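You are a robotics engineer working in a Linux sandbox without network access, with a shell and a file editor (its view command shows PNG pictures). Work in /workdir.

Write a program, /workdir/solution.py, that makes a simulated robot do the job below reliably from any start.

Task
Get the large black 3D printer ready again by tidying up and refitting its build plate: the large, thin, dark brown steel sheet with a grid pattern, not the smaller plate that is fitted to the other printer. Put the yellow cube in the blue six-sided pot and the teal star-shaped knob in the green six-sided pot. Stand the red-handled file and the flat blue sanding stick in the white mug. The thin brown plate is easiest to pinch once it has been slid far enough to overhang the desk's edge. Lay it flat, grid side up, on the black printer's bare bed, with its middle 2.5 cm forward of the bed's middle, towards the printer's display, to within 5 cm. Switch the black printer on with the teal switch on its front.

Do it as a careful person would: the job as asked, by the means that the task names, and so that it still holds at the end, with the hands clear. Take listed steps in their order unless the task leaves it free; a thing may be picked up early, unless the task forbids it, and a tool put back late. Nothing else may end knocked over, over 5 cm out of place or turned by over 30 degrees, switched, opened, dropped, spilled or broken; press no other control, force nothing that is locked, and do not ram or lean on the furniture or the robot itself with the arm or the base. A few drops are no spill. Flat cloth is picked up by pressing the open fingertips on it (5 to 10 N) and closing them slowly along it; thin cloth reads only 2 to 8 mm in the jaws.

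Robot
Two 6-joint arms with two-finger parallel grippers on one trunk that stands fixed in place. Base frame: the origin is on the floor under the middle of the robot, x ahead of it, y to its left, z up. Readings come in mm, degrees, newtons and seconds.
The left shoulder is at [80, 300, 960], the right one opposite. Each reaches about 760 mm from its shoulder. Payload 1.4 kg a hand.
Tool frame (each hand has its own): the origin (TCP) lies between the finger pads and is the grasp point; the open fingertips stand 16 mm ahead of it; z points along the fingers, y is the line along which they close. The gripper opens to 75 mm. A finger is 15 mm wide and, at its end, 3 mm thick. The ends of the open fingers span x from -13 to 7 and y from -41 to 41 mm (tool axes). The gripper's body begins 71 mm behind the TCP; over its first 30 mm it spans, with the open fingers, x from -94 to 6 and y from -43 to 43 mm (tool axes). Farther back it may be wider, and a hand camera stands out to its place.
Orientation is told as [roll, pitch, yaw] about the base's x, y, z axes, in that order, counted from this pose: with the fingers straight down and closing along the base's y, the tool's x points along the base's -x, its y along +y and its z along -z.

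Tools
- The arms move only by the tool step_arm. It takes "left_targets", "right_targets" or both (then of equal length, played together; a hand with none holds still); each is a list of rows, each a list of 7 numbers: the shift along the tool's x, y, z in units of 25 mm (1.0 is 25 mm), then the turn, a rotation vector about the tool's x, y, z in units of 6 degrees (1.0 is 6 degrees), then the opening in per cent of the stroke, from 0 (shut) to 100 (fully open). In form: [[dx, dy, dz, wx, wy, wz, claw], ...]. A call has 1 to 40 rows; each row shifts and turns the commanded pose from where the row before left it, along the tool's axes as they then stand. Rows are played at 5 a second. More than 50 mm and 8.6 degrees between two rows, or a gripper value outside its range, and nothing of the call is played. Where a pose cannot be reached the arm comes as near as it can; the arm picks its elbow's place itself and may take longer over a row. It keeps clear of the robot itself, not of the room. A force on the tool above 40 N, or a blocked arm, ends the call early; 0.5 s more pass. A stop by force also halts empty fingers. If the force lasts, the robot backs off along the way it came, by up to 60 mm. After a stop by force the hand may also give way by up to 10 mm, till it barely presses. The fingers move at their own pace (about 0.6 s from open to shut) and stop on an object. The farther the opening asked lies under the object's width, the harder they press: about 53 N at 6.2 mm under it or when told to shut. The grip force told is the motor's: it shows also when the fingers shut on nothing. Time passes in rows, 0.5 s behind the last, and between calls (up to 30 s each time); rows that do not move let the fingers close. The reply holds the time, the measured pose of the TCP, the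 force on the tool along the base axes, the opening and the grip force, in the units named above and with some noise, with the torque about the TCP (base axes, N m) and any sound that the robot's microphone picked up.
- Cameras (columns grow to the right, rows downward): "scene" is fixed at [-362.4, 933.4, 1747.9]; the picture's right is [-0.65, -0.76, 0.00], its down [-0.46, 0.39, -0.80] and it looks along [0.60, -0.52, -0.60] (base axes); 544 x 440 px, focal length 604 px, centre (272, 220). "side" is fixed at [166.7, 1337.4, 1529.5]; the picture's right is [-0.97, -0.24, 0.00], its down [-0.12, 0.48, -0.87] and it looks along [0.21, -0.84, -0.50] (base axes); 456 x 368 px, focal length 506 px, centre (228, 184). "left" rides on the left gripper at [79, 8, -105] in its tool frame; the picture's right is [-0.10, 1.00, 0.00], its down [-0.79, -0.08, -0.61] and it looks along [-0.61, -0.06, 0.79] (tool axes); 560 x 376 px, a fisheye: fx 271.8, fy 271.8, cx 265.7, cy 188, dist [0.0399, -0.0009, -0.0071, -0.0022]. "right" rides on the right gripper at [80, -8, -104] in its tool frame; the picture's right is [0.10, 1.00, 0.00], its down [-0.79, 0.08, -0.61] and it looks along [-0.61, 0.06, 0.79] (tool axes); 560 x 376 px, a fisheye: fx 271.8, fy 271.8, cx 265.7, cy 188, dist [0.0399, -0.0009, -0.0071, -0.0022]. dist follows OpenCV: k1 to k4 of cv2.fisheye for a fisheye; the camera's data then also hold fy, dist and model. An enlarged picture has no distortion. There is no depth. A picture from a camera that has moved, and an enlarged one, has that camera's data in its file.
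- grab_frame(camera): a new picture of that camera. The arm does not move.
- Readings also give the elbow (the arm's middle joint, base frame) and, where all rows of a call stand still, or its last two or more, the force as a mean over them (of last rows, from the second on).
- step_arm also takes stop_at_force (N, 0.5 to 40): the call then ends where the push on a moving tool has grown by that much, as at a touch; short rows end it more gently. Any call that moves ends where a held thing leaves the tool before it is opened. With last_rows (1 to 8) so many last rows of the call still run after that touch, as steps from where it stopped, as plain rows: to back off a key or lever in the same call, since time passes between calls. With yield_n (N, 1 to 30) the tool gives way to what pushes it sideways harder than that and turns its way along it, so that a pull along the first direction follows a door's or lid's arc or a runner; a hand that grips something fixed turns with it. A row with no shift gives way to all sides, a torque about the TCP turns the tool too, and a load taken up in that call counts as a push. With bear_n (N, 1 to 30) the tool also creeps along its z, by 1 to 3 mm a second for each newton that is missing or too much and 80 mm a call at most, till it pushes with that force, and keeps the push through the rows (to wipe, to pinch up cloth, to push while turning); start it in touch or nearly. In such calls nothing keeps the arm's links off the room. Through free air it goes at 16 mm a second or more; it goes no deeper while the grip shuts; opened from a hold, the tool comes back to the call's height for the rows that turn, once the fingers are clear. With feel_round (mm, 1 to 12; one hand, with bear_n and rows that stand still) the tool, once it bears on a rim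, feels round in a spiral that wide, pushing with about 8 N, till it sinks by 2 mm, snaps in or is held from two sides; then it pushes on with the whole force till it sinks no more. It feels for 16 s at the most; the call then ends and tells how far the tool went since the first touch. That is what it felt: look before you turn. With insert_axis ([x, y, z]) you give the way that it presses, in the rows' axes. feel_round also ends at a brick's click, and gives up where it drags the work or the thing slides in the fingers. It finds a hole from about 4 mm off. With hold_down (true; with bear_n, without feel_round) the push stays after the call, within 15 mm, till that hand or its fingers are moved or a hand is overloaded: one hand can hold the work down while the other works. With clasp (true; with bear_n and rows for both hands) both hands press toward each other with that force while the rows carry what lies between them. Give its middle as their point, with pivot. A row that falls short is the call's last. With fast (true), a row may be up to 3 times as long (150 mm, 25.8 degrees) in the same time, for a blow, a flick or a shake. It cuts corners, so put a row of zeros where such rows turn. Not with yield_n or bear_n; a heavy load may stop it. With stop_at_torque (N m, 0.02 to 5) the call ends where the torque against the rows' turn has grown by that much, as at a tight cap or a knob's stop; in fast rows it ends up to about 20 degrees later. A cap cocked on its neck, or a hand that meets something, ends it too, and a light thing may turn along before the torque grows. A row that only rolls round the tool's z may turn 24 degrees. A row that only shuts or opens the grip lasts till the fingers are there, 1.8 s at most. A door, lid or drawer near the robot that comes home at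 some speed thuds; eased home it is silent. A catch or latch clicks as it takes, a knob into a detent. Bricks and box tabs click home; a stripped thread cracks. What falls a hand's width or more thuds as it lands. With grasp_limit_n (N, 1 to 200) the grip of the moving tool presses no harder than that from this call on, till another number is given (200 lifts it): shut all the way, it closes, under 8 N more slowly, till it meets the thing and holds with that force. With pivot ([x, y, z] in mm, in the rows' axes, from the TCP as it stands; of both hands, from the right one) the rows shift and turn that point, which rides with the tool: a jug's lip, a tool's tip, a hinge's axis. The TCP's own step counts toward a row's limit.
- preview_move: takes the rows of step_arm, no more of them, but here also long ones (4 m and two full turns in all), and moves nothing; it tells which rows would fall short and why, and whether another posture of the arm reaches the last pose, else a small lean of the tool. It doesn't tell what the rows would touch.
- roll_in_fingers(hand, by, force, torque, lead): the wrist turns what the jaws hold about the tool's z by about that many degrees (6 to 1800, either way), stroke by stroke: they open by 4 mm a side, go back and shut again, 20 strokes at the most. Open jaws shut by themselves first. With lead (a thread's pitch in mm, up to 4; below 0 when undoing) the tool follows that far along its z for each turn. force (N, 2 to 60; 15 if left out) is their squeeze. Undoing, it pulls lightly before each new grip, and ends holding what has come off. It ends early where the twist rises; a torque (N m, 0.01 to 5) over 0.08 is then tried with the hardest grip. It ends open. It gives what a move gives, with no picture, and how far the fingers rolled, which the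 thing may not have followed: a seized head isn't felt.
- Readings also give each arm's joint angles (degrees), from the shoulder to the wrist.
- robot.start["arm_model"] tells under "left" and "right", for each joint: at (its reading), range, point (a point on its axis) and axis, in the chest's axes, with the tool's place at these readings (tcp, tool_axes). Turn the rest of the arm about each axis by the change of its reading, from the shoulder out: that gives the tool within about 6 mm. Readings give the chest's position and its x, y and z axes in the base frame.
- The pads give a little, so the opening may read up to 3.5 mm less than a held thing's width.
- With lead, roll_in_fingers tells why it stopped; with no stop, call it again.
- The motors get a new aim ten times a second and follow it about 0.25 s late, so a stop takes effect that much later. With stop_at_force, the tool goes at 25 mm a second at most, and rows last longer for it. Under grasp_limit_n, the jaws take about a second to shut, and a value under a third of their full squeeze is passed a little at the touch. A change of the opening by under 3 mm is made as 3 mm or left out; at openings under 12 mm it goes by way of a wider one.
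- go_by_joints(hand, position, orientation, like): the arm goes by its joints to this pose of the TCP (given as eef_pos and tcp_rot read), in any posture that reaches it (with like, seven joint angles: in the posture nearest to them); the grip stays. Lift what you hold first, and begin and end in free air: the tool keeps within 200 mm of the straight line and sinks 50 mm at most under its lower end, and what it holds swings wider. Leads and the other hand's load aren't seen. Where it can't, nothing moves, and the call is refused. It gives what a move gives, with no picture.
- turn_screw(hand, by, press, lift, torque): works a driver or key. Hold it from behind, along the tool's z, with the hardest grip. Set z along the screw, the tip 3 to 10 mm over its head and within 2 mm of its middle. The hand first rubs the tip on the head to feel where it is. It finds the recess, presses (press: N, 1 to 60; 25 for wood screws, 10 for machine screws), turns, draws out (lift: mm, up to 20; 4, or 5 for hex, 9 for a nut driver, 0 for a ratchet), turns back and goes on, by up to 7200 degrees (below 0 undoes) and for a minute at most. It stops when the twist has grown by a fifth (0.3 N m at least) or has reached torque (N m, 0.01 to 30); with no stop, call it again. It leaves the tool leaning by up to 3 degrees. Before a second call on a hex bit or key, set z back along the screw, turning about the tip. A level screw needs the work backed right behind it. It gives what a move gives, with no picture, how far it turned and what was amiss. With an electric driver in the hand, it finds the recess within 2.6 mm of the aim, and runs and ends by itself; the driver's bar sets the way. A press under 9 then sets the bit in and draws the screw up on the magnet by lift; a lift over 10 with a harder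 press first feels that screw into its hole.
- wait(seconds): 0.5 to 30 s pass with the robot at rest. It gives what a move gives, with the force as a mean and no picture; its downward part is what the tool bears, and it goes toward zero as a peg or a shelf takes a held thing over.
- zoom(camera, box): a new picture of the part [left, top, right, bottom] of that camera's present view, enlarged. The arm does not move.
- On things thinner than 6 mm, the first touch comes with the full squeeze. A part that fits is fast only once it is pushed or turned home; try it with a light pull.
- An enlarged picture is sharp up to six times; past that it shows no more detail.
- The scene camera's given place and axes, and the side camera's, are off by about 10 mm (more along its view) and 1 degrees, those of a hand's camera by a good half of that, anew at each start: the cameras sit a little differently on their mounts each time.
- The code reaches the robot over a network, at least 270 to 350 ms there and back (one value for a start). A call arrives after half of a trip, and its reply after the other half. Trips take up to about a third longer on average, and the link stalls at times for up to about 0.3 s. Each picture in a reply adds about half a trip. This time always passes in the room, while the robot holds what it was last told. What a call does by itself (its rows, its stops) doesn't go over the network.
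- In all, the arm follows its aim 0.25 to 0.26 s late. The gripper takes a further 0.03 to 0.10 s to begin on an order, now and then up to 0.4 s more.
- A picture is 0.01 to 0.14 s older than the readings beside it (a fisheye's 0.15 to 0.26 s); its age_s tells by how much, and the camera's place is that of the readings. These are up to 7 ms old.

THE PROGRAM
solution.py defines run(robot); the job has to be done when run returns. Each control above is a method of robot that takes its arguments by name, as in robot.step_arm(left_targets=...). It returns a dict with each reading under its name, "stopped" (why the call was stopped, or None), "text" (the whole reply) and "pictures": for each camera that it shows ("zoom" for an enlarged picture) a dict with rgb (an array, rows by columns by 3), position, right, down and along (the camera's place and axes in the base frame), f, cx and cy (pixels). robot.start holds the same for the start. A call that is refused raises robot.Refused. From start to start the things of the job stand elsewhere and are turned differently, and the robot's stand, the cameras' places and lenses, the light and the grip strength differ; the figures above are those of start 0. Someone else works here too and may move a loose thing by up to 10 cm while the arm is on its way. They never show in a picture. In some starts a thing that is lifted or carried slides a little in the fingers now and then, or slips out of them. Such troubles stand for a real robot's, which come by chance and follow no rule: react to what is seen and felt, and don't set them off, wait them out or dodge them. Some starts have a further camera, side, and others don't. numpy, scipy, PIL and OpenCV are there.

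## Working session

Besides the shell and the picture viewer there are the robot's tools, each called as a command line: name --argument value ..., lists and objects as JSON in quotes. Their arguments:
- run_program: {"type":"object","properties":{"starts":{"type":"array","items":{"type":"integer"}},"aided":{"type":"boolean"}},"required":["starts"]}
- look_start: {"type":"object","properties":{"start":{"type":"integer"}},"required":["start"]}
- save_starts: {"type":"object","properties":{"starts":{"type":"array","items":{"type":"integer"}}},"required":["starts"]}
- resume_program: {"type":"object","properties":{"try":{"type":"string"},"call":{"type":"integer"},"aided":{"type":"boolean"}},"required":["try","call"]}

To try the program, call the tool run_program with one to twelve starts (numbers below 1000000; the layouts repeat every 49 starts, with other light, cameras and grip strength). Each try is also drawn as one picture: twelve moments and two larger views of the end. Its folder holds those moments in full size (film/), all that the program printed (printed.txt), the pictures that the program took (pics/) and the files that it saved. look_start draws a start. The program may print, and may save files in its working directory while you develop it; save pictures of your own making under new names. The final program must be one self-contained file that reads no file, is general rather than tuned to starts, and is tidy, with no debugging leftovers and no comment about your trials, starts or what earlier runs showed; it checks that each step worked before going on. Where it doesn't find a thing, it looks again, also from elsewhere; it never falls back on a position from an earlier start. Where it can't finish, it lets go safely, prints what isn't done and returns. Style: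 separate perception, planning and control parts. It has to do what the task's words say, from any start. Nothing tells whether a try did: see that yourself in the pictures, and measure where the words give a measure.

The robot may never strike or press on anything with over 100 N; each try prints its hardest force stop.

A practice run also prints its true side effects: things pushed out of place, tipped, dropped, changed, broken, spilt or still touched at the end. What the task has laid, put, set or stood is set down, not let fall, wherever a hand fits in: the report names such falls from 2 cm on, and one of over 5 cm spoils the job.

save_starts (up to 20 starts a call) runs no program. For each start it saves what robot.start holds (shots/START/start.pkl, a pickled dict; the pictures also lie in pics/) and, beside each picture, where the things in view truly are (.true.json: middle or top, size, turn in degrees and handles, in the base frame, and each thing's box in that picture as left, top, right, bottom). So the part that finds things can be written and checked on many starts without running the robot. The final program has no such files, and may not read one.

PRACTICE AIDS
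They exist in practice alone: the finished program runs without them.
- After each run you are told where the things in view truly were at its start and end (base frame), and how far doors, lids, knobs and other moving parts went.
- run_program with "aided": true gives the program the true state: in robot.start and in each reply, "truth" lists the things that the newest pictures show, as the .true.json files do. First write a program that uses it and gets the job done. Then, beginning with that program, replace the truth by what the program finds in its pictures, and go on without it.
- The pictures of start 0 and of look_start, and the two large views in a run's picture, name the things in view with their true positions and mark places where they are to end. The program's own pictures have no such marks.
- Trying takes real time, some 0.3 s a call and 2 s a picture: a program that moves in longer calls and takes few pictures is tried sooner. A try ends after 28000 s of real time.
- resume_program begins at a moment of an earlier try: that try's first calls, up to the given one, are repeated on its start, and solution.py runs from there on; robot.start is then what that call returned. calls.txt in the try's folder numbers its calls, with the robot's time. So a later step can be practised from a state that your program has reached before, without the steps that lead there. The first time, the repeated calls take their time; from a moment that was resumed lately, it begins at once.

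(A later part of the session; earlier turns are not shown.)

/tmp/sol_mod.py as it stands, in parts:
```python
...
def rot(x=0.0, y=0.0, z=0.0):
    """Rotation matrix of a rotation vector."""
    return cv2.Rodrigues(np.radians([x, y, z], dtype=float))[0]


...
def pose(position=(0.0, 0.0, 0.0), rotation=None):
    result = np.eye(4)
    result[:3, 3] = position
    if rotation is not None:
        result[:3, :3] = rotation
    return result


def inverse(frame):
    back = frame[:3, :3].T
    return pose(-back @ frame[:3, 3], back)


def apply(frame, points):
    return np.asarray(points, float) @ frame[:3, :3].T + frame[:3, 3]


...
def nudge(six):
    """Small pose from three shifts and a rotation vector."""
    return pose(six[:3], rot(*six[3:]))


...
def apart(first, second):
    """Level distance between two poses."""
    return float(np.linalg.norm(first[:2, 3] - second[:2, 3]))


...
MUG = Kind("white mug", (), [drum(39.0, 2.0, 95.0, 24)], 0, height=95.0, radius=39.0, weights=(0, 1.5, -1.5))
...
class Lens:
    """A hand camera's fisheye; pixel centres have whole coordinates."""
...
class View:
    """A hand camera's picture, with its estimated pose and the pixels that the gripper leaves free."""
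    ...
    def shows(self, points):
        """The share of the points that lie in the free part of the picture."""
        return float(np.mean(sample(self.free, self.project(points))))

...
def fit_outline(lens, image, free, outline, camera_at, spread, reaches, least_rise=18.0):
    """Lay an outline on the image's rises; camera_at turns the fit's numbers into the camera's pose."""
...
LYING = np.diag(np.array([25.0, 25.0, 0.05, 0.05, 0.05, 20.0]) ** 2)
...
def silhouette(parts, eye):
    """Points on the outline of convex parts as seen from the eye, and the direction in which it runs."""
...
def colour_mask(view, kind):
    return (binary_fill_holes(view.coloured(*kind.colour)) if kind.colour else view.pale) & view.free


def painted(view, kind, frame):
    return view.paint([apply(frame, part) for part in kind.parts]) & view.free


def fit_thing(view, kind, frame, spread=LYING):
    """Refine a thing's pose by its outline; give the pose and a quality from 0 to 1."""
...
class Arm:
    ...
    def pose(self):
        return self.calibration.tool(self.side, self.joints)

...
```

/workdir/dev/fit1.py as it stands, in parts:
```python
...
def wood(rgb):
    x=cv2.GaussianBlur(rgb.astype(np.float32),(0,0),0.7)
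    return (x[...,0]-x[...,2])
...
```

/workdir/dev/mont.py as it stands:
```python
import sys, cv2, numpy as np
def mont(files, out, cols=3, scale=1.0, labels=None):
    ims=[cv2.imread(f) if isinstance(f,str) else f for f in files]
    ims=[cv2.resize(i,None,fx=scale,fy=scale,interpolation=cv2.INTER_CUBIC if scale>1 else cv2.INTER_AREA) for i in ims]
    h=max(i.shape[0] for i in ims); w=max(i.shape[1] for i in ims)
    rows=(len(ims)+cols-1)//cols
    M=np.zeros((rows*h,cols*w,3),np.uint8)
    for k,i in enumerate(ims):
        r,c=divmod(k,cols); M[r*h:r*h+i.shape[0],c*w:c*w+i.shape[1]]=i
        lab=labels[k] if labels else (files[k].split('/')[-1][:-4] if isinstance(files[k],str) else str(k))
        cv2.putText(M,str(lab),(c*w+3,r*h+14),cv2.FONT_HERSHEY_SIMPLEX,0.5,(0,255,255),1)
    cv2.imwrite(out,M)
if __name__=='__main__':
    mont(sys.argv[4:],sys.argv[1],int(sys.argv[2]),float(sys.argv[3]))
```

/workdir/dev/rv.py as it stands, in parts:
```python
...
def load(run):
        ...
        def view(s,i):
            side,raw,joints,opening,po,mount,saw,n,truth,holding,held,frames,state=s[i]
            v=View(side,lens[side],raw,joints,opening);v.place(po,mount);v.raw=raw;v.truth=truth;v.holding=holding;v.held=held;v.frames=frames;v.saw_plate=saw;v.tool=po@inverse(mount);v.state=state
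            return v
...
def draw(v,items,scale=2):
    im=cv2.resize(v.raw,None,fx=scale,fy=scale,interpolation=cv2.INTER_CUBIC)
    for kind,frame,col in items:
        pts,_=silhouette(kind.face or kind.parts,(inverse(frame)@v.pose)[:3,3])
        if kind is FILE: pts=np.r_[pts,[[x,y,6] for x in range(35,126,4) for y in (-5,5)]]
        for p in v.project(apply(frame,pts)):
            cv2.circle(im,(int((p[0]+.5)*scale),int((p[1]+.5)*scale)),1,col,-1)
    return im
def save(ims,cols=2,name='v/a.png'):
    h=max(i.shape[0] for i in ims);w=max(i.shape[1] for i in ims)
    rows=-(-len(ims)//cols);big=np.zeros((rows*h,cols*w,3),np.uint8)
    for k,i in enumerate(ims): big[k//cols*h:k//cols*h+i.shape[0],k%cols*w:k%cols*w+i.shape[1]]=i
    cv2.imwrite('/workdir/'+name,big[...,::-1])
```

```bash
cd /workdir; cat dev/dbg.py dev/rv.py dev/sm.py dev/ed.py dev/lg.sh dev/build.py; cat dev/t5.py
```

```text
import pickle, time, traceback, functools
np.set_printoptions(precision=1,suppress=True,linewidth=220)
_OUT=open('out.txt','w');_S={'t':0.0,'n':0,'truth':{},'depth':0,'views':[]}
def _p(*a): print('%6.1f #%d'%(_S['t'],_S['n']),'  '*_S['depth'],*a,file=_OUT,flush=True)
_TN={'yellow cube':'test cube','teal knob':'printed star knob','file':'hand file','sanding stick':'sanding stick'}
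def _held(job):
    t=_S.pop('fresh',None);k=job.holding
    if not (t and k): return []
    f=job.left.pose@job.held;c=apply(f,(np.mean(k.span),0,k.height/2));d=np.array(t['centre'])-c
    out=['| d',d,'foot',t['foot_top_z'][0]]
    if k.is_rod:
        L=np.ptp(k.span);e=t['foot_top_z'][1]-t['foot_top_z'][0];R=math.hypot(L,k.height)
        out+=['el %.0f/%.0f'%(abs(math.degrees(math.asin(f[2,0]))),math.degrees(math.asin(min(1,e/R))-math.atan2(k.height,L))),'tilt %.0f/%d'%(math.degrees(math.acos(f[2,2])),t['tilt'])]
    return out
_ji=Job.__init__
def _jinit(s,r): _ji(s,r);_S['job']=s
Job.__init__=_jinit
class _Robot:
    def __init__(s,r): s.r=r;s.start=r.start;s.Refused=r.Refused;s.note(r.start)
    def note(s,rep):
        _S['t']=rep.get('time',_S['t'])
        for t in rep.get('truth',[]) or []:
            k=t['name']+(str(round(t['yaw']/8)) if 'pot' in t['name'] else '');old=_S['truth'].get(k);_S['truth'][k]=t
            f=lambda t:(t.get('centre'),t.get('yaw'),t.get('tilt'),t.get('foot_top_z'),t.get('now'))
            job=_S.get('job');hold=job and job.holding and _TN[job.holding.name]==k
            if old is not None and f(old)!=f(t) and not hold and any(w in k for w in ('cube','knob','file','stick','pot','mug','plate','portal','spool','switch')):
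                if 'now' in t or 'centre' not in t or np.abs(np.subtract(t['centre'],old['centre'])).max()>1.5: _p('   TRUTH',k,*f(t))
                else: _S['truth'][k]=dict(t,centre=old['centre'])
            if hold: _S['fresh']=t
    def __getattr__(s,n):
        def call(**k):
            rep=getattr(s.r,n)(**k);_S['n']+=1;s.note(rep)
            if rep.get('stopped'): _p('STOP',rep['stopped'])
            return rep
        return call
def _wrap(cls,name,show=None):
    f=getattr(cls,name)
    def g(self,*a,**k):
        if show is None: _p(name,*[getattr(x,'name',getattr(x,'side','')) for x in a]);_S['depth']+=1
        try: r=f(self,*a,**k)
        except Trouble as e:
            if show is None: _p('!',e)
            raise
        finally:
            if show is None: _S['depth']-=1
        if show: show(self,r,*a,**k)
        return r
    setattr(cls,name,g)
for _n in 'find_printer find_plate calibrate survey pick put_in_pot stand_in_mug locate hand_over carry_plate seat_plate switch_on let_go pinch_tab'.split(): _wrap(Job,_n)
def _arm(a): return (a.side[0],a.pose[:3,3].round().astype(int),'F',np.array(a.reply[a.side+'_force']).round().astype(int),'w',a.width,*(_held(_S['job']) if a.side=='left' else []))
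_wrap(Job,'straight',lambda s,r,a,*g,**k:_p('st',*_arm(a),'err',(a.pose-g[-1])[:3,3],'%.1f'%np.linalg.norm(difference(a.pose,g[-1])[3:])))
_wrap(Job,'travel',lambda s,r,a,g,**k:_p('tr',*_arm(a),'q',a.joints.round().astype(int)))
_wrap(Arm,'grip',lambda s,r,*a,**k:_p('grip',a,*_arm(s)))
def _look(s,v,a):
    _p('look',len(_S['views']),'plate',v.saw_plate,s.calibration.state[40:],)
    _S['views'].append((v.side,v.raw,v.joints,v.opening,v.pose,v.mount,v.saw_plate,_S['n'],dict(_S['truth']),s.holding and s.holding.name,s.held,{k.name:f for k,f in s.scene.frames.items()},s.calibration.state.copy()))
_wrap(Job,'look',_look)
_st=Job.straight
def _straight(s,arm,*g,**k):
    _st(s,arm,*g,**k)
    if EXTRA_LOOKS and arm is s.left and s.holding and s.holding.is_rod and apart(arm.pose,s.scene.frames[MUG])<70: s.look(arm)
Job.straight=_straight
EXTRA_LOOKS=False
_vi=View.__init__
def _init(s,side,lens,rgb,*a): _vi(s,side,lens,rgb,*a);s.raw=rgb
View.__init__=_init
def _fn(name,show):
    f=globals()[name]
    def g(*a,**k):
        r=f(*a,**k);show(r,*a,**k);return r
    globals()[name]=g
_fn('find',lambda r,v,kind,*a:r[1]>0.3 and _p('  find',kind.name,'%.2f'%r[1],r[0][:3,3],'%.0f'%heading(r[0][:2,0])))
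_fn('shows_inside',lambda r,*a:_p('  inside',r))
_fn('rod_lean',lambda r,*a:r is not None and _p('  lean',r))
_fn('hidden_by_mug',lambda r,*a:_p('  hidden',r))
_fn('switch_travel',lambda r,*a:_p('  travel',r))
_fn('plate_on_bed',lambda r,v,e:_p('  on bed',e[:3,3],None if r is None else (r[:3,3],heading(r[:2,0]))))
_wrap(Calibration,'use_fingers',lambda s,r,v:_p('  fingers',r,s.state[s.SLOTS[v[0].side]][6:12]))
_run=run
def run(robot):
    try:
        r=_Robot(robot);_run(r)
        if 'truth' in robot.start: r.grab_frame(camera='scene');_p([(k,t.get('now')) for k,t in _S['truth'].items() if 'now' in t])
    except Exception:
        traceback.print_exc(file=_OUT);print(traceback.format_exc()[-600:])
    finally:
        _p('end');print('time',_S['t'])
        pickle.dump(({h:robot.start['pictures'][h] for h in ('left','right')},_S['views']),open('views.pkl','wb'))
# replay helper: load the views of a run
from off import *
def load(run):
    import glob
    d=glob.glob('/workdir/runs/%s*'%run)[0]
    pics,vs=pickle.load(open(d+'/views.pkl','rb'))
    lens={h:Lens(pics[h]) for h in pics}
    out=[]
    class L(list):
        def view(s,i):
            side,raw,joints,opening,po,mount,saw,n,truth,holding,held,frames,state=s[i]
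            v=View(side,lens[side],raw,joints,opening);v.place(po,mount);v.raw=raw;v.truth=truth;v.holding=holding;v.held=held;v.frames=frames;v.saw_plate=saw;v.tool=po@inverse(mount);v.state=state
            return v
    return L(vs)
KINDS={k.name:k for k in (CUBE,KNOB,STICK,FILE,BLUE_POT,GREEN_POT,MUG,PRINTER)}
def draw(v,items,scale=2):
    im=cv2.resize(v.raw,None,fx=scale,fy=scale,interpolation=cv2.INTER_CUBIC)
    for kind,frame,col in items:
        pts,_=silhouette(kind.face or kind.parts,(inverse(frame)@v.pose)[:3,3])
        if kind is FILE: pts=np.r_[pts,[[x,y,6] for x in range(35,126,4) for y in (-5,5)]]
        for p in v.project(apply(frame,pts)):
            cv2.circle(im,(int((p[0]+.5)*scale),int((p[1]+.5)*scale)),1,col,-1)
    return im
def save(ims,cols=2,name='v/a.png'):
    h=max(i.shape[0] for i in ims);w=max(i.shape[1] for i in ims)
    rows=-(-len(ims)//cols);big=np.zeros((rows*h,cols*w,3),np.uint8)
    for k,i in enumerate(ims): big[k//cols*h:k//cols*h+i.shape[0],k%cols*w:k%cols*w+i.shape[1]]=i
    cv2.imwrite('/workdir/'+name,big[...,::-1])
# summary of runs: in-hand slips, moved things, troubles, weak finds
import sys,glob,re,numpy as np
for d in sorted(sum((glob.glob('/workdir/runs/%s*'%a) for a in sys.argv[1:]),[]),key=lambda d:(d.split('/')[-1][:3],int(d.split('start')[-1]))):
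    L=open(d+'/out.txt').read().splitlines();out=[];last=None;ctx=''
    for l in L:
        t=l.split()[0]
        m=re.search(r'#\d+ +(pick|put_in_pot|stand_in_mug|hand_over|carry_plate|seat_plate|switch_on|survey)(.*)',l)
        if m: ctx=m.group(1)+m.group(2)
        if m and m.group(1)=='pick': last=None
        m=re.search(r'\| d \[(.*?)\](.*?)(err|q|$)',l)
        if m and 'grip' not in l:
            dd=np.array(m.group(1).split(),float);tl=re.search(r'tilt (\d+)/(\d+)',l);tl=int(tl.group(2))-int(tl.group(1)) if tl else 0
            if last is not None and (np.abs(dd-last[0]).max()>5.5 or abs(tl-last[1])>3): out.append('%s slip %s d%s tilt%+d'%(t,ctx,np.round(dd-last[0]),tl-last[1]))
            last=dd,tl
        if re.search(r'STOP|hidden False|inside False|Traceback|fingers False',l) or re.search(r'#\d+ +! ',l): 
            s=' '.join(l.split()[2:])[:110]
            if not out or s not in out[-1]: out.append(t+' '+s)
        if 'TRUTH' in l and not re.search('switch',l):
            n=' '.join(l.split()[3:])
            if not((ctx.split()[0] in('put_in_pot','stand_in_mug') and re.search('cube|knob|file|stick',n)) or (ctx in('hand_over','carry_plate','seat_plate') and 'build plate' in n)): out.append(t+' '+ctx+': '+re.sub(r'\.0| None','',n))
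    print(d.split('/')[-1],L[-1].split()[0]);[print('   ',o) for o in out[:14]]
class Ed:
    def __init__(s,f): s.f='/workdir/'+f;s.s=open(s.f).read()
    def sub(s,a,b):
        assert s.s.count(a)==1,(s.f,a,s.s.count(a)); s.s=s.s.replace(a,b); return s.w()
    def cut(s,a,b,new):
        i=s.s.index(a);j=s.s.index(b,i);s.s=s.s[:i]+new+s.s[j:]; return s.w()
    def w(s): open(s.f,'w').write(s.s); return s
#!/bin/bash
# lg.sh run from to [maxlines]
f=$(ls -d /workdir/runs/$1*|head -1)/out.txt
awk -v a="$2" -v b="$3" '!s&&$0~a{s=1;print;next} s&&$0~b{exit} s' $f | sed -e 's/  */ /g' -e 's/\[ /[/g' -e 's/ None//' | head -${4:-60}
import glob,sys
def source(extra=None, upto='99'):
    s=''.join(open(f).read().rstrip('\n')+'\n\n\n' for f in sorted(glob.glob('/workdir/src/*.py')) if f.split('/')[-1][:2]<=upto)
    if extra: s+=open(extra).read()
    return s.rstrip('\n')+'\n'
if __name__=='__main__':
    open('/workdir/solution.py','w').write(source(sys.argv[1] if len(sys.argv)>1 else None))
from off import *
from tab import things
import time,os
os.chdir('/workdir')
def truth_scene(s):
    st=pickle.load(open(f'shots/{s}/start.pkl','rb'));kin,cal,lens=setup(st);cal.state[:]=0;sc=Scene(cal);sc.surveying=False
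    pots=[]
    for t in things(s):
        n=t['name'];c=np.array(t.get('centre',(0,0,0)),float);F=pose((c[0],c[1],740),rot(z=t.get('yaw',0)))
        k={'test cube':CUBE,'printed star knob':KNOB,'sanding stick':STICK,'hand file':FILE,'mug':MUG,'portal printer power switch':PRINTER}.get(n)
        if n=='printed plant pot': pots.append(F)
        if n=='build plate': cal.put_plate(pose((c[0]+12.5,c[1],740)))
        if k is FILE: F=F@pose((-45,0,0))
        if k is MUG: F=F@pose((-19,0,0))
        if k in HOLDERS: F=shifted(F,UP)
        if k: sc.frames[k]=F
    pots.sort(key=lambda F:F[0,3]);sc.frames[BLUE_POT],sc.frames[GREEN_POT]=pots
    return cal,sc
def ang(T):
    z=T[:3,2];y=T[:3,1];yaw=heading(y)-90;l=rot(z=-yaw)@z
    return '%d/%d'%(wrap(yaw),math.degrees(math.atan2(l[0],-l[2])))
if __name__=='__main__':
  for s in range(49):
    cal,sc=truth_scene(s);o=f'{s} ';t=time.time()
    P=lambda side,wo=(),**k:Planner(cal,side,obstacles(sc,wo),**k)
    def m(side,poses): return 'm%d'%min(cal.joints(side,p)[1] for p in poses)
    for k in (CUBE,KNOB):
        g=plan_pinch(P('left',(k,),opening=spread_for(k)),k,sc.frames[k])
        d=g and plan_drop(P('left',(k,HOLDERS[k]),opening=k.width+7),k,sc.frames[HOLDERS[k]],inverse(g[1])@sc.frames[k])
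        o+=(ang(g[1])+'>'+(ang(d[1]) if d else 'NONE') if g else 'NONE')+' ';sc.stowed.add(k)
    for k in (FILE,STICK):
        sc.lean=None if k is FILE else lean
        mp=Planner(cal,'left',obstacles(sc,(k,RODS_IN_MUG)),44)
        stand=lambda held:plan_standing(mp,k,sc.frames[MUG],held,sc.lean)
        g=plan_rod_grasp(P('left',(k,),opening=spread_for(k)),k,sc.frames[k],stand)
        d=g and stand(in_hand(k,g[1],sc.frames[k]))
        if k is FILE: lean=heading(-(d[2]@in_hand(k,g[1],sc.frames[k]))[:3,0])
        o+=(ang(g[1])+m('left',g)+'>'+ang(d[1])+m('left',d) if d else 'NONE')+' ';sc.stowed.add(k)
    L,R=P('left',opening=50),P('right',opening=50)
    h=plan_handover(L,R,cal.plate(),sc.frames[PRINTER]);pr=sc.frames[PRINTER]
    if h:
        goal=h[3]@inverse(h[1])@cal.plate();c=plan_carry(R,goal,pr);end=c[-2]@inverse(c[1])@goal;e=inverse(pr)@end
        o+='| '+ang(h[1])+m('left',h)+' %d,%d '%tuple(apply(inverse(pr)@goal,(TAB_X,0,0))[:2])+ang(c[1])+m('right',c)+' short %d lean %d '%(260-e[0,3],-rotvec(e)[1])
        p=plan_push(R,pr@pose((e[0,3],-132,145)),pr);o+=ang(p[1]) if p else 'NOPUSH'
    else: o+='| NOHAND'
    w=plan_switch(P('right',(PRINTER_PANEL,),opening=0),pr,8);o+=' | '+(ang(w[1]) if w else 'NOSW')
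    print(o,'%.1fs'%(time.time()-t))
```

```bash
cd /workdir; cat dev/off.py dev/t3.py; grep -n "white mug" runs/013_start19/out.txt | head -20; grep -n "look " runs/013_start19/out.txt | head -40
```

```text
import sys,pickle,types; sys.path.insert(0,'/workdir/dev')
from build import source
open('/tmp/sol_mod.py','w').write(source()); sys.path.insert(0,'/tmp')
from sol_mod import *
from mont import mont
np.set_printoptions(precision=2,suppress=True,linewidth=200)
def rpose(r,h):
    a=r[h+'_tcp_rot']; return pose(r[h+'_eef_pos'],rot(z=a[2])@rot(y=a[1])@rot(x=a[0])@FINGERS_DOWN)
def cpose(p):
    U,_,V=np.linalg.svd(np.array([p['right'],p['down'],p['along']]).T); return pose(p['position'],U@V)
def setup(st):
    kin={h:Kinematics((60,y,960)) for h,y in (('left',300),('right',-300))}
    mounts={h:inverse(rpose(st,h))@cpose(st['pictures'][h]) for h in kin}
    lens={h:Lens(st['pictures'][h]) for h in kin}
    return kin,Calibration(kin,mounts),lens
from col2 import *
import time,os
KINDS={'cube':CUBE,'knob':KNOB,'stick':STICK,'file':FILE,'blue':BLUE_POT,'green':GREEN_POT,'mug':MUG,'lcd':PRINTER}
def truths(T0,views):
    out={}
    for t in T0+[t for v in views[:11] for t in v.truth]:
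        n=t['name'];c=np.array(t.get('centre',(0,0,0)),float);F=pose((c[0],c[1],740),rot(z=t.get('yaw',0)))
        k={'test cube':'cube','printed star knob':'knob','sanding stick':'stick','hand file':'file','mug':'mug','portal printer power switch':'lcd'}.get(n)
        if n=='printed plant pot':
            for v in views:
                m=painted(v,BLUE_POT,F)
                if m.sum()>300: k='blue' if np.median(v.hue[m])>180 else 'green';break
        if k=='file': F=F@pose((-45,0,0))
        if k=='mug': F=F@pose((-19,0,0))
        if k: out.setdefault(k,F)
    return out
def data():
    if os.path.exists('/tmp/data.pkl') and len(sys.argv)<3: return pickle.load(open('/tmp/data.pkl','rb'))
    D=[]
    for run in sorted(glob.glob('runs/00[89]_*')):
        cal,views,T0,pc=replay(run,11);T=truths(T0,views)
        D.append((run,T,pc,[(v.side,v.lens,v.raw,v.joints,v.opening,v.pose,v.mount,v.saw_plate) for v in views]))
    pickle.dump(D,open('/tmp/data.pkl','wb'));return D
def mk(a):
    v=View(*a[:5]);v.place(*a[5:7]);v.raw=a[2];v.saw_plate=a[7];return v
if __name__=='__main__':
  R={k:[] for k in KINDS}
  for run,T,pc,vs in data():
    for i,a in enumerate(vs):
        if i>(10 if '008' in run else 6): continue
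        v=mk(a)
        for k,kind in KINDS.items():
            if len(sys.argv)>1 and k not in sys.argv[1].split(','): continue
            if k not in T: continue
            t=time.time();f,q=find(v,kind);dt=time.time()-t
            sh=v.shows(apply(T[k],np.concatenate(kind.parts)))
            d=difference(T[k],f) if f is not None else np.full(6,np.nan)
            if f is not None: d[:3]=(f-T[k])[:3,3]
            d[5]=wrap(d[5],{'cube':90,'knob':72,'stick':180,'file':360,'blue':60,'green':60,'mug':1,'lcd':360}[k])
            R[k].append((run[5:],i,sh,q,d,dt,np.linalg.norm(v.pose[:3,3]-T[k][:3,3]),v.saw_plate))
  for k,r in R.items():
    if not r: continue
    ok=[x for x in r if np.hypot(*x[4][:2])<15]
    bad=[x for x in r if np.hypot(*x[4][:2])>=15]
    vis=[x for x in r if x[2]>0.95 and x[6]<600]
    E=np.array([x[4] for x in ok if x[3]>0.5 and x[7]])
    print(k,'vis',len(vis),'q pct',np.percentile([x[3] for x in vis],(0,5,25,50)),'err mean',E.mean(0)[[0,1,2,5]],'sd',E.std(0)[[0,1,2,5]],'max',np.abs(E).max(0)[[0,1,2,5]],'t %.2f'%np.mean([x[5] for x in r]))
    print('   missed',[(x[0],x[1],round(float(x[3]),2),int(x[6])) for x in vis if x[3]<0.55][:10])
    print('   false',[(x[0],x[1],round(float(x[3]),2),int(np.hypot(*x[4][:2]))) for x in sorted(bad,key=lambda x:-x[3])[:5]])
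50:  29.9 #17      find white mug 0.40 [621.9 431.8 740. ] -3
51:  29.9 #17      find white mug 0.37 [634.8 420.6 740. ] -6
52:  29.9 #17    locate white mug
55:  36.1 #19        find white mug 0.52 [636.1 416.2 740. ] 1
106:  99.8 #55    locate white mug
109: 103.9 #57        find white mug 0.42 [633.5 418.5 740.1] -3
121: 122.3 #66  locate white mug
130: 134.2 #74      find white mug 0.48 [633.  418.7 740.1] -8
154: 167.5 #93  locate white mug
163: 179.0 #101      find white mug 0.36 [632.7 419.8 740.1] -3
172: 193.3 #109      find white mug 0.34 [635.8 420.5 740.1] 5
175: 196.5 #111    ! the white mug is not to be seen
186: 212.4 #119    locate white mug
191: 220.5 #123        find white mug 0.36 [635.6 418.6 740. ] -1
196: 228.3 #127        find white mug 0.56 [633.8 417.1 740.1] -8
215: 251.1 #139  locate white mug
224: 263.1 #147      find white mug 0.40 [633.6 419.1 740. ] 9
248: 297.4 #166  locate white mug
257: 309.0 #174      find white mug 0.38 [632.7 419.4 740. ] 11
5:   5.7 #4    look 0 plate False [0. 0. 0.]
11:  11.5 #7      look 1 plate False [0. 0. 0.]
13:  14.9 #9    look 2 plate False [408.4 105.9   1.6]
15:  17.8 #11    look 3 plate True [407.9 105.1   0.2]
18:  20.5 #13      look 4 plate True [407.2 104.1   0. ]
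20:  24.0 #15      look 5 plate True [406.9 102.   -0.3]
23:  29.9 #17      look 6 plate True [410.2  99.9  -0.6]
54:  36.1 #19      look 7 plate True [410.   99.9  -0.6]
58:  39.6 #21    look 8 plate True [410.3  99.8  -0.5]
65:  51.5 #28    look 9 plate True [410.3 100.1  -0.4]
72:  60.9 #33    look 10 plate True [410.   99.9  -0.5]
77:  64.1 #35    look 11 plate True [409.7  99.8  -0.5]
84:  75.3 #41    look 12 plate False [409.7  99.8  -0.5]
87:  77.3 #43    look 13 plate False [409.7  99.8  -0.5]
94:  86.2 #48    look 14 plate True [409.6  99.8  -0.4]
99:  90.4 #50    look 15 plate True [409.6  99.6  -0.4]
108: 103.9 #57      look 16 plate False [409.6  99.6  -0.4]
116: 117.9 #64    look 17 plate False [409.6  99.6  -0.4]
123: 125.0 #68    look 18 plate False [409.6  99.6  -0.4]
125: 127.8 #70    look 19 plate False [409.6  99.6  -0.4]
127: 131.2 #72    look 20 plate True [409.6  99.5  -0.3]
129: 134.2 #74    look 21 plate True [409.7  99.5  -0.3]
134: 137.5 #76    look 22 plate True [409.8  99.5  -0.3]
136: 140.4 #78    look 23 plate True [409.9  99.4  -0.3]
138: 144.5 #80    look 24 plate True [409.8  99.5  -0.3]
140: 148.4 #82    look 25 plate True [409.8  99.5  -0.3]
142: 151.6 #84    look 26 plate False [409.8  99.5  -0.3]
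144: 155.1 #86    look 27 plate True [409.6  99.5  -0.3]
146: 158.3 #88    look 28 plate True [409.9  99.5  -0.3]
148: 162.6 #90    look 29 plate False [409.9  99.5  -0.3]
150: 165.7 #92    look 30 plate False [409.9  99.5  -0.3]
156: 169.6 #95    look 31 plate False [409.9  99.5  -0.3]
158: 172.3 #97    look 32 plate False [409.9  99.5  -0.3]
160: 175.8 #99    look 33 plate True [409.9  99.5  -0.3]
162: 179.0 #101    look 34 plate True [410.   99.5  -0.3]
165: 182.2 #103    look 35 plate False [410.   99.5  -0.3]
167: 185.7 #105    look 36 plate True [409.8  99.5  -0.3]
169: 188.9 #107    look 37 plate True [410.   99.5  -0.2]
171: 193.3 #109    look 38 plate False [410.   99.5  -0.2]
174: 196.5 #111    look 39 plate False [410.   99.5  -0.2]
```

```bash
cd /workdir/dev; cat > /tmp/a.py <<'EOF'
import sys;sys.path.insert(0,'/workdir/dev')
from rv import *
L=load('013_start19');ims=[]
for i in (7,16,18,21):
    v=L.view(i);F=L.view(21).frames['white mug']
    f,q=fit_thing(v,MUG,F)
    body=painted(v,MUG,f);m=colour_mask(v,MUG)
    print(i,q,f[:3,3],(body&m).sum()/body.sum(),'sat',np.percentile(v.saturation[body],(10,50,90)),'val',np.percentile(v.value[body],(10,50,90)),'hue',np.percentile(v.hue[body],(10,50,90)),'light',v.light,'woodsat',np.percentile(v.saturation[v.wood],(10,50,90)))
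    im=draw(v,[(MUG,f,(0,255,0))],1);ims+=[im,np.dstack([m*255,v.wood*255,body*100]).astype(np.uint8)]
save(ims,2)
EOF
python3 /tmp/a.py
```

```text
7 0.534187938142247 [635.96 416.2  740.08] 0.8472072072072072 sat [0.17 0.29 0.37] val [ 86.89 108.67 131.15] hue [ 7.8  12.3  15.52] light 137.03897094726562 woodsat [0.57 0.66 0.73]
16 0.4336734693877551 [633.39 418.54 740.13] 0.9262558411214953 sat [0.16 0.22 0.31] val [ 99.21 123.74 156.67] hue [ 4.92 12.49 17.32] light 143.9605712890625 woodsat [0.6  0.66 0.71]
18 0.2439283441206063 [633.74 419.9  740.1 ] 0.8391127772571072 sat [0.17 0.28 0.38] val [ 76.37 120.42 148.14] hue [ 6.31 11.94 16.05] light 151.50204467773438 woodsat [0.59 0.67 0.73]
21 0.47902113381599265 [632.97 418.66 740.08] 0.75634765625 sat [0.17 0.29 0.39] val [ 98.48 132.39 157.53] hue [ 9.16 12.41 14.4 ] light 168.13795471191406 woodsat [0.56 0.65 0.72]
```

View /workdir/v/a.png

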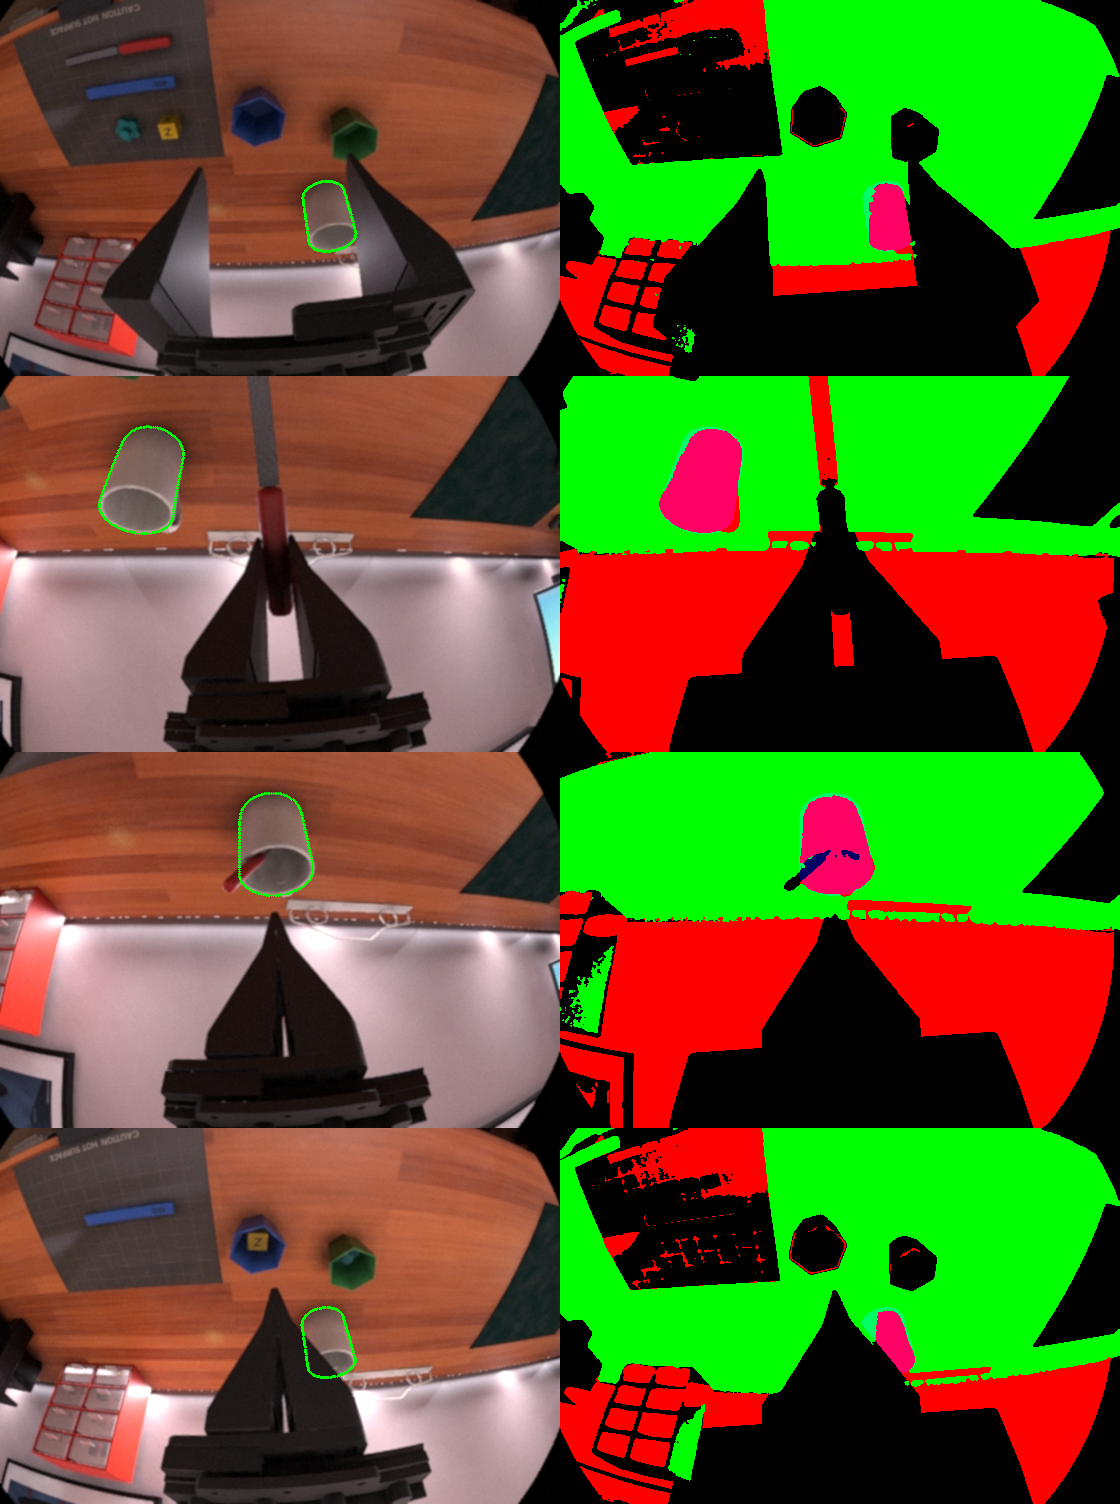

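```bash
cd /workdir/dev; cat > /tmp/a.py <<'EOF'
import sys;sys.path.insert(0,'/workdir/dev')
from rv import *
import glob,sol_mod
def fit(view,kind,frame,unlike):
    for reaches in ((12, 8), (5, 3), (2,)):
        camera = inverse(frame) @ view.pose
        f = fit_outline(view.lens, unlike, view.free, silhouette(kind.parts, camera[:3, 3]),
                          lambda six: inverse(nudge(six)) @ camera, LYING, reaches, least_rise=7.0)
        frame = frame @ nudge(f.change)
    return frame,f
opts={'g-b':lambda v:v.rgb@np.float32((0,1.5,-1.5)),'r-b':lambda v:v.warmth,'sat':lambda v:150*v.saturation,'-b':lambda v:-v.rgb[...,2],'.5r-b':lambda v:v.rgb@np.float32((.5,0,-1)),'.7r-b':lambda v:v.rgb@np.float32((.75,0,-1))}
R={k:[] for k in opts}
for d in sorted(glob.glob('/workdir/runs/01[123]*')):
    run=d.split('/')[-1];L=load(run+'' ) if not run.endswith('start1') else load(run[:-1]+'[1]')
    row={k:[] for k in opts}
    for i in range(len(L)):
        if L[i][0]!='left' or 'white mug' not in L[i][11]: continue
        v=L.view(i);F=v.frames['white mug']
        if v.shows(apply(F,MUG.parts[0]))<0.98 or np.linalg.norm(v.pose[:3,3]-F[:3,3])>480 or apart(v.tool,F)<60: continue
        t=v.truth.get('mug');T=pose((*t['centre'][:2],740),rot(z=t['yaw']))@pose((-19,0,0))
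        for k,o in opts.items():
            f,ft=fit(v,MUG,F,o(v));row[k].append((ft.share,*(f-T)[:2,3]))
    print(run,len(row['sat']),*['%s %.2f/%.2f (%.0f,%.0f)|'%(k,np.min(np.array(r)[:,0]),*np.median(r,0)) for k,r in row.items() if r])
EOF
python3 /tmp/a.py
```

```text
011_start0 10 g-b 0.32/0.57 (8,-1)| r-b 0.48/0.63 (8,-1)| sat 0.40/0.70 (8,-1)| -b 0.41/0.73 (8,-0)| .5r-b 0.46/0.73 (8,-0)| .7r-b 0.48/0.73 (8,-1)|
012_start1 7 g-b 0.58/0.62 (12,12)| r-b 0.60/0.69 (11,12)| sat 0.68/0.73 (12,12)| -b 0.72/0.79 (12,12)| .5r-b 0.76/0.78 (12,12)| .7r-b 0.76/0.79 (12,12)|
012_start2 5 g-b 0.31/0.58 (15,-1)| r-b 0.42/0.72 (15,-1)| sat 0.55/0.73 (15,-0)| -b 0.51/0.78 (16,-0)| .5r-b 0.56/0.79 (16,-0)| .7r-b 0.50/0.79 (15,-0)|
012_start3 11 g-b 0.30/0.48 (5,5)| r-b 0.58/0.67 (5,5)| sat 0.57/0.67 (6,6)| -b 0.57/0.68 (6,6)| .5r-b 0.58/0.70 (6,6)| .7r-b 0.58/0.71 (5,6)|
012_start4 5 g-b 0.22/0.67 (4,2)| r-b 0.39/0.78 (5,2)| sat 0.43/0.81 (6,2)| -b 0.38/0.84 (6,2)| .5r-b 0.47/0.82 (6,2)| .7r-b 0.47/0.80 (6,2)|
013_start10 8 g-b 0.34/0.58 (-3,15)| r-b 0.39/0.63 (-3,15)| sat 0.47/0.67 (-2,17)| -b 0.40/0.68 (-1,17)| .5r-b 0.43/0.70 (-2,17)| .7r-b 0.44/0.70 (-2,16)|
013_start12 5 g-b 0.24/0.44 (-10,6)| r-b 0.35/0.38 (-10,6)| sat 0.34/0.42 (-9,6)| -b 0.35/0.56 (-8,6)| .5r-b 0.33/0.57 (-9,6)| .7r-b 0.34/0.48 (-9,6)|
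013_start19 28 g-b 0.12/0.28 (14,-2)| r-b 0.51/0.68 (14,-2)| sat 0.47/0.68 (14,-2)| -b 0.59/0.71 (15,-2)| .5r-b 0.62/0.74 (14,-2)| .7r-b 0.61/0.75 (14,-2)|
013_start5 8 g-b 0.15/0.69 (12,4)| r-b 0.18/0.79 (12,4)| sat 0.18/0.77 (12,4)| -b 0.10/0.76 (12,4)| .5r-b 0.17/0.76 (12,4)| .7r-b 0.14/0.80 (12,4)|
013_start6 11 g-b 0.27/0.63 (8,-7)| r-b 0.44/0.80 (8,-7)| sat 0.56/0.82 (9,-7)| -b 0.53/0.80 (9,-6)| .5r-b 0.54/0.85 (9,-7)| .7r-b 0.51/0.88 (8,-7)|
013_start7 4 g-b 0.63/0.69 (2,-1)| r-b 0.77/0.81 (2,-1)| sat 0.81/0.82 (3,-1)| -b 0.80/0.81 (3,-1)| .5r-b 0.83/0.84 (3,-1)| .7r-b 0.84/0.86 (3,-1)|
```

```bash
cd /workdir/dev; cat > /tmp/a.py <<'EOF'
import sys;sys.path.insert(0,'/workdir/dev')
from rv import *
import glob
rows=[]
for s in range(60):
    st=pickle.load(open(f'/workdir/shots/{s}/start.pkl','rb'))
    for h in ('left','right'):
        p=st['pictures'][h];v=View(h,Lens(p),p['rgb'],None,75)
        if v.wood.sum()<3000: print('few',s,h,v.wood.sum());continue
        c=np.median(v.rgb[v.wood],0);rows.append((s,h=='left',*c,c[1]/c[0],c[2]/c[0],np.median(v.saturation[v.wood]),np.median(v.hue[v.wood])))
R=np.array(rows)
print(np.percentile(R[:,2:],(0,5,25,50,75,95,100),axis=0))
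for col in (2,5,6):
    o=np.argsort(R[:,col]);print([(int(R[i,0]),'RL'[int(R[i,1])]) for i in o[:5]],[(int(R[i,0]),'RL'[int(R[i,1])]) for i in o[-5:]])
print(R[R[:,0]==19])
EOF
python3 /tmp/a.py
```

```text
[[ 99.18  60.12  43.68   0.49   0.31   0.52  13.81]
 [119.23  65.09  46.93   0.52   0.36   0.56  14.42]
 [132.24  70.91  51.24   0.53   0.38   0.59  15.26]
 [142.77  77.4   55.84   0.54   0.39   0.61  15.8 ]
 [152.36  83.61  59.72   0.56   0.41   0.62  16.51]
 [166.03  93.36  66.57   0.58   0.44   0.64  17.33]
 [176.39 101.43  76.07   0.69   0.51   0.67  19.17]]
[(59, 'L'), (44, 'R'), (53, 'R'), (49, 'R'), (33, 'L')] [(25, 'L'), (34, 'L'), (39, 'L'), (12, 'L'), (22, 'L')]
[(22, 'L'), (33, 'R'), (43, 'L'), (40, 'R'), (48, 'L')] [(0, 'L'), (23, 'R'), (31, 'R'), (25, 'L'), (59, 'L')]
[(22, 'L'), (43, 'L'), (16, 'L'), (19, 'L'), (15, 'L')] [(25, 'L'), (0, 'R'), (23, 'R'), (31, 'R'), (59, 'L')]
[[ 19.     1.   149.52  77.04  52.25   0.52   0.35   0.65  15.15]
 [ 19.     0.   139.83  74.86  54.61   0.54   0.39   0.61  15.19]]
```

```bash
cd /workdir/dev; for r in 013_start6 013_start12 013_start5; do echo == $r; ./lg.sh $r "pick yellow" "pick teal" 26 | cut -c1-170; done
```

```text
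== 013_start6
 31.1 #17 pick yellow cube
 36.4 #18 tr l [584 221 821] F [2 -1 2] w 46.8 q [-9 57 56 48 5 -6]
 36.4 #19 look 7 plate True [553. 136. -0.3]
 36.4 #19 find yellow cube 1.00 [608.1 215.9 741. ] -0
 42.4 #22 st l [596 216 760] F [6 0 -1] w 46.8 err [-5.8 0.3 -8.7] 1.0
 43.8 #23 grip (0,) l [596 215 760] F [4 0 0] w 24.1
 46.1 #24 st l [581 217 814] F [13 -1 -2] w 24.1 | d [-1.6 6.7 -0.4] foot 795.0 err [-2.4 1.4 -6. ] 0.5
 46.1 #24 put_in_pot yellow cube
 48.6 #25 tr l [477 344 844] F [-2 -1 2] w 24.1 | d [-3.2 3.3 0.4] foot 824.0 q [6 35 90 42 2 2]
 48.6 #26 look 8 plate True [552.9 136.4 -0.4]
 48.6 #26 find blue pot 0.87 [485.1 342. 739.9] 15
 52.0 #27 st l [480 342 777] F [0 0 1] w 24.1 | d [-2.6 5.4 0.4] foot 756.0 err [-0.6 0.8 0.7] 0.3
 57.8 #28 grip (31.0,) l [481 342 778] F [2 0 3] w 25.8 | d [-6.1 5.4 -13.8] foot 744.0
 60.0 #29 TRUTH test cube [485.0, 348.0, 817.0] -85.0 1 [804.0, 829.0]
 60.0 #29 st l [480 341 839] F [0 0 -4] w 26.4 err [-0.6 -1. -3.9] 0.6
 60.0 #29 locate blue pot
 61.9 #30 TRUTH test cube [490.0, 344.0, 880.0] -85.0 15 [864.0, 895.0]
 61.9 #30 tr l [491 337 903] F [-4 -1 -1] w 24.0 q [5 51 49 81 2 1]
 61.9 #31 look 9 plate True [553. 136.1 -0.4]
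 61.9 #31 find blue pot 0.86 [497.2 311.8 740. ] 23
 61.9 #31 inside False
 61.9 #31 locate yellow cube
 64.8 #32 TRUTH test cube [582.0, 219.0, 864.0] -99.0 2 [851.0, 877.0]
 64.8 #32 tr l [577 213 885] F [-9 2 -2] w 24.0 q [-10 63 31 72 1 1]
 64.8 #33 look 10 plate True [552.9 135.8 -0.5]
 67.8 #34 TRUTH test cube [508.0, 167.0, 935.0] -63.0 10 [920.0, 950.0]
== 013_start12
 31.3 #17 pick yellow cube
 37.4 #18 tr l [561 117 818] F [-2 0 1] w 47.1 q [-20 59 52 47 6 -21]
 37.4 #19 look 7 plate True [524.4 32.7 0.6]
 37.4 #19 find yellow cube 1.00 [578.3 113.3 741. ] 1
 42.8 #22 st l [570 113 763] F [12 -4 -2] w 47.1 err [-2.3 0.1 -4.9] 0.6
 44.5 #23 TRUTH test cube [587.0, 112.0, 757.0] -90.0 1 [744.0, 770.0]
 44.5 #23 grip (0,) l [569 114 764] F [2 0 0] w 24.2
 46.9 #24 st l [551 114 814] F [7 -2 -1] w 24.2 | d [8.5 -2.5 3.4] foot 794.0 err [-1.8 1.3 -5.8] 0.6
 46.9 #24 put_in_pot yellow cube
 50.2 #25 tr l [399 364 845] F [-4 -1 2] w 24.2 | d [11.4 -2.4 3.9] foot 823.0 q [11 19 113 31 -2 1]
 50.2 #26 look 8 plate True [524.2 33. 0.6]
 50.2 #26 find blue pot 0.87 [403.9 362. 739.9] 12
 53.7 #27 st l [400 361 780] F [1 1 2] w 24.2 | d [11.6 -2. 3.4] foot 758.0 err [-0.8 -0.7 -0.3] 0.4
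 59.5 #28 grip (31.0,) l [400 361 779] F [-2 0 2] w 26.7 | d [6.7 -2.3 -10.8] foot 744.0
 61.7 #29 TRUTH test cube [415.0, 359.0, 820.0] -85.0 1 [808.0, 833.0]
 61.7 #29 TRUTH printed plant pot-2 [414.0, 359.0, 832.0] -19.0 1 [803.0, 860.0]
 61.7 #29 st l [400 361 844] F [0 -1 -4] w 26.7 err [-1. -0.6 -2.4] 0.7
 61.7 #29 locate blue pot
 64.1 #30 TRUTH test cube [414.0, 362.0, 756.0] -66.0 0 [744.0, 769.0]
 64.1 #30 TRUTH printed plant pot-2 [416.0, 359.0, 768.0] -19.0 0 [740.0, 796.0]
 64.1 #30 STOP stopped in row 5 (left hand): the held thing left the tool; the commanded pose is now the measured one
 64.1 #30 ! the left arm was stopped: stopped in row 5 (left hand): the held thing left the tool; the commanded pose is now the measured one
 64.1 #30 let_go left
 65.4 #31 grip (15.0,) l [419 360 903] F [-1 0 -1] w 14.9
 65.4 #31 locate blue pot
 66.6 #32 tr l [419 359 904] F [0 0 0] w 0.0 q [10 32 81 65 -1 0]
== 013_start5
 32.1 #17 pick yellow cube
 37.2 #18 tr l [534 353 819] F [-4 -1 2] w 47.0 q [7 45 80 39 -4 10]
 37.2 #19 look 7 plate True [510.2 273.5 0.4]
 37.2 #19 find yellow cube 1.00 [564.3 354. 741. ] 1
 41.5 #21 st l [559 354 769] F [-4 0 2] w 47.0 err [1. -0.3 0.2] 0.3
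 42.7 #22 grip (0,) l [559 354 769] F [-4 0 1] w 24.1
 44.7 #23 st l [538 353 816] F [5 1 -1] w 24.1 | d [-9. -4. -0.5] foot 788.0 err [-1.1 -0.7 -4.3] 0.5
 44.7 #23 put_in_pot yellow cube
 47.7 #24 tr l [443 567 855] F [0 -1 2] w 24.1 | d [-7.2 -3. -1. ] foot 825.0 q [35 43 74 50 -1 2]
 47.7 #25 look 8 plate True [509.8 273.6 0.4]
 47.7 #25 find blue pot 0.86 [444.4 565.4 739.9] 14
 51.0 #26 st l [444 564 785] F [0 0 1] w 24.1 | d [-7.9 -1.1 -0.5] foot 755.0 err [0.3 -0.7 0.6] 0.2
 52.4 #27 TRUTH printed plant pot6 [436.0, 565.0, 768.0] 45.0 0 [740.0, 796.0]
 52.4 #27 grip (31.0,) l [443 563 783] F [0 0 2] w 31.1 | d [-8.1 0.9 -11.7] foot 744.0
 54.6 #28 st l [443 565 848] F [-4 -3 -1] w 31.1 err [-0.9 -0. -2.9] 0.3
 54.6 #28 locate blue pot
 56.5 #29 tr l [428 550 908] F [-8 -6 -2] w 0.0 q [34 45 58 72 -1 2]
 56.5 #30 look 9 plate True [509.8 273.7 0.3]
 56.5 #30 find blue pot 0.88 [445. 567.1 739.8] 15
 56.5 #30 inside True
```

```bash
cd /workdir; ls runs/013_start6; head -c 900 runs/013_start6/calls.txt; echo; grep -h " st l" runs/01[23]*/out.txt | grep -v "| d" | head -3
```

```text
calls.txt
film
film.png
out.txt
pics
printed.txt
solution.py
views.pkl
1 1.9 s step_arm
2 3.8 s step_arm
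3 5.6 s step_arm
4 5.9 s grab_frame
5 9.0 s step_arm
6 11.2 s step_arm
7 11.6 s grab_frame
8 14.6 s step_arm
9 14.9 s grab_frame
10 17.6 s step_arm
11 18.0 s grab_frame
12 20.4 s step_arm
13 20.8 s grab_frame
14 24.9 s step_arm
15 25.2 s grab_frame
16 31.1 s step_arm
17 31.4 s grab_frame
18 36.4 s step_arm
19 36.8 s grab_frame
20 39.6 s step_arm
21 41.1 s step_arm
22 42.4 s step_arm
23 43.8 s step_arm
24 46.1 s step_arm
25 48.6 s step_arm
26 48.9 s grab_frame
27 52.0 s step_arm
28 57.8 s step_arm
29 60.0 s step_arm
30 61.9 s step_arm
31 62.2 s grab_frame
32 64.8 s step_arm
33 65.1 s grab_frame
34 67.8 s step_arm
35 68.1 s grab_frame
36 71.5 s step_arm
37 71.9 s grab_frame
38 74.8 s step_arm
39 75.2 s grab_frame
40 77.9 s step_arm
41 78.2 s grab_frame
42 81.3 s step_arm
43 81.6 s grab_frame
44 84.3 s step_arm
45 84.7 s grab_frame
46 88.6 s step_arm
47 88.
   3.7 #2  st l [392 299 954] F [-1  0 -2] w 0.0 err [ 0.8 -1.1 -0.4] 0.4
  40.7 #22    st l [556 140 763] F [ 2 -1  1] w 47.0 err [-4.5  2.4 -5.4] 1.0
  55.7 #30    st l [471 359 841] F [ 0  0 -2] w 33.0 err [-0.5 -0.5 -2.8] 0.3
```

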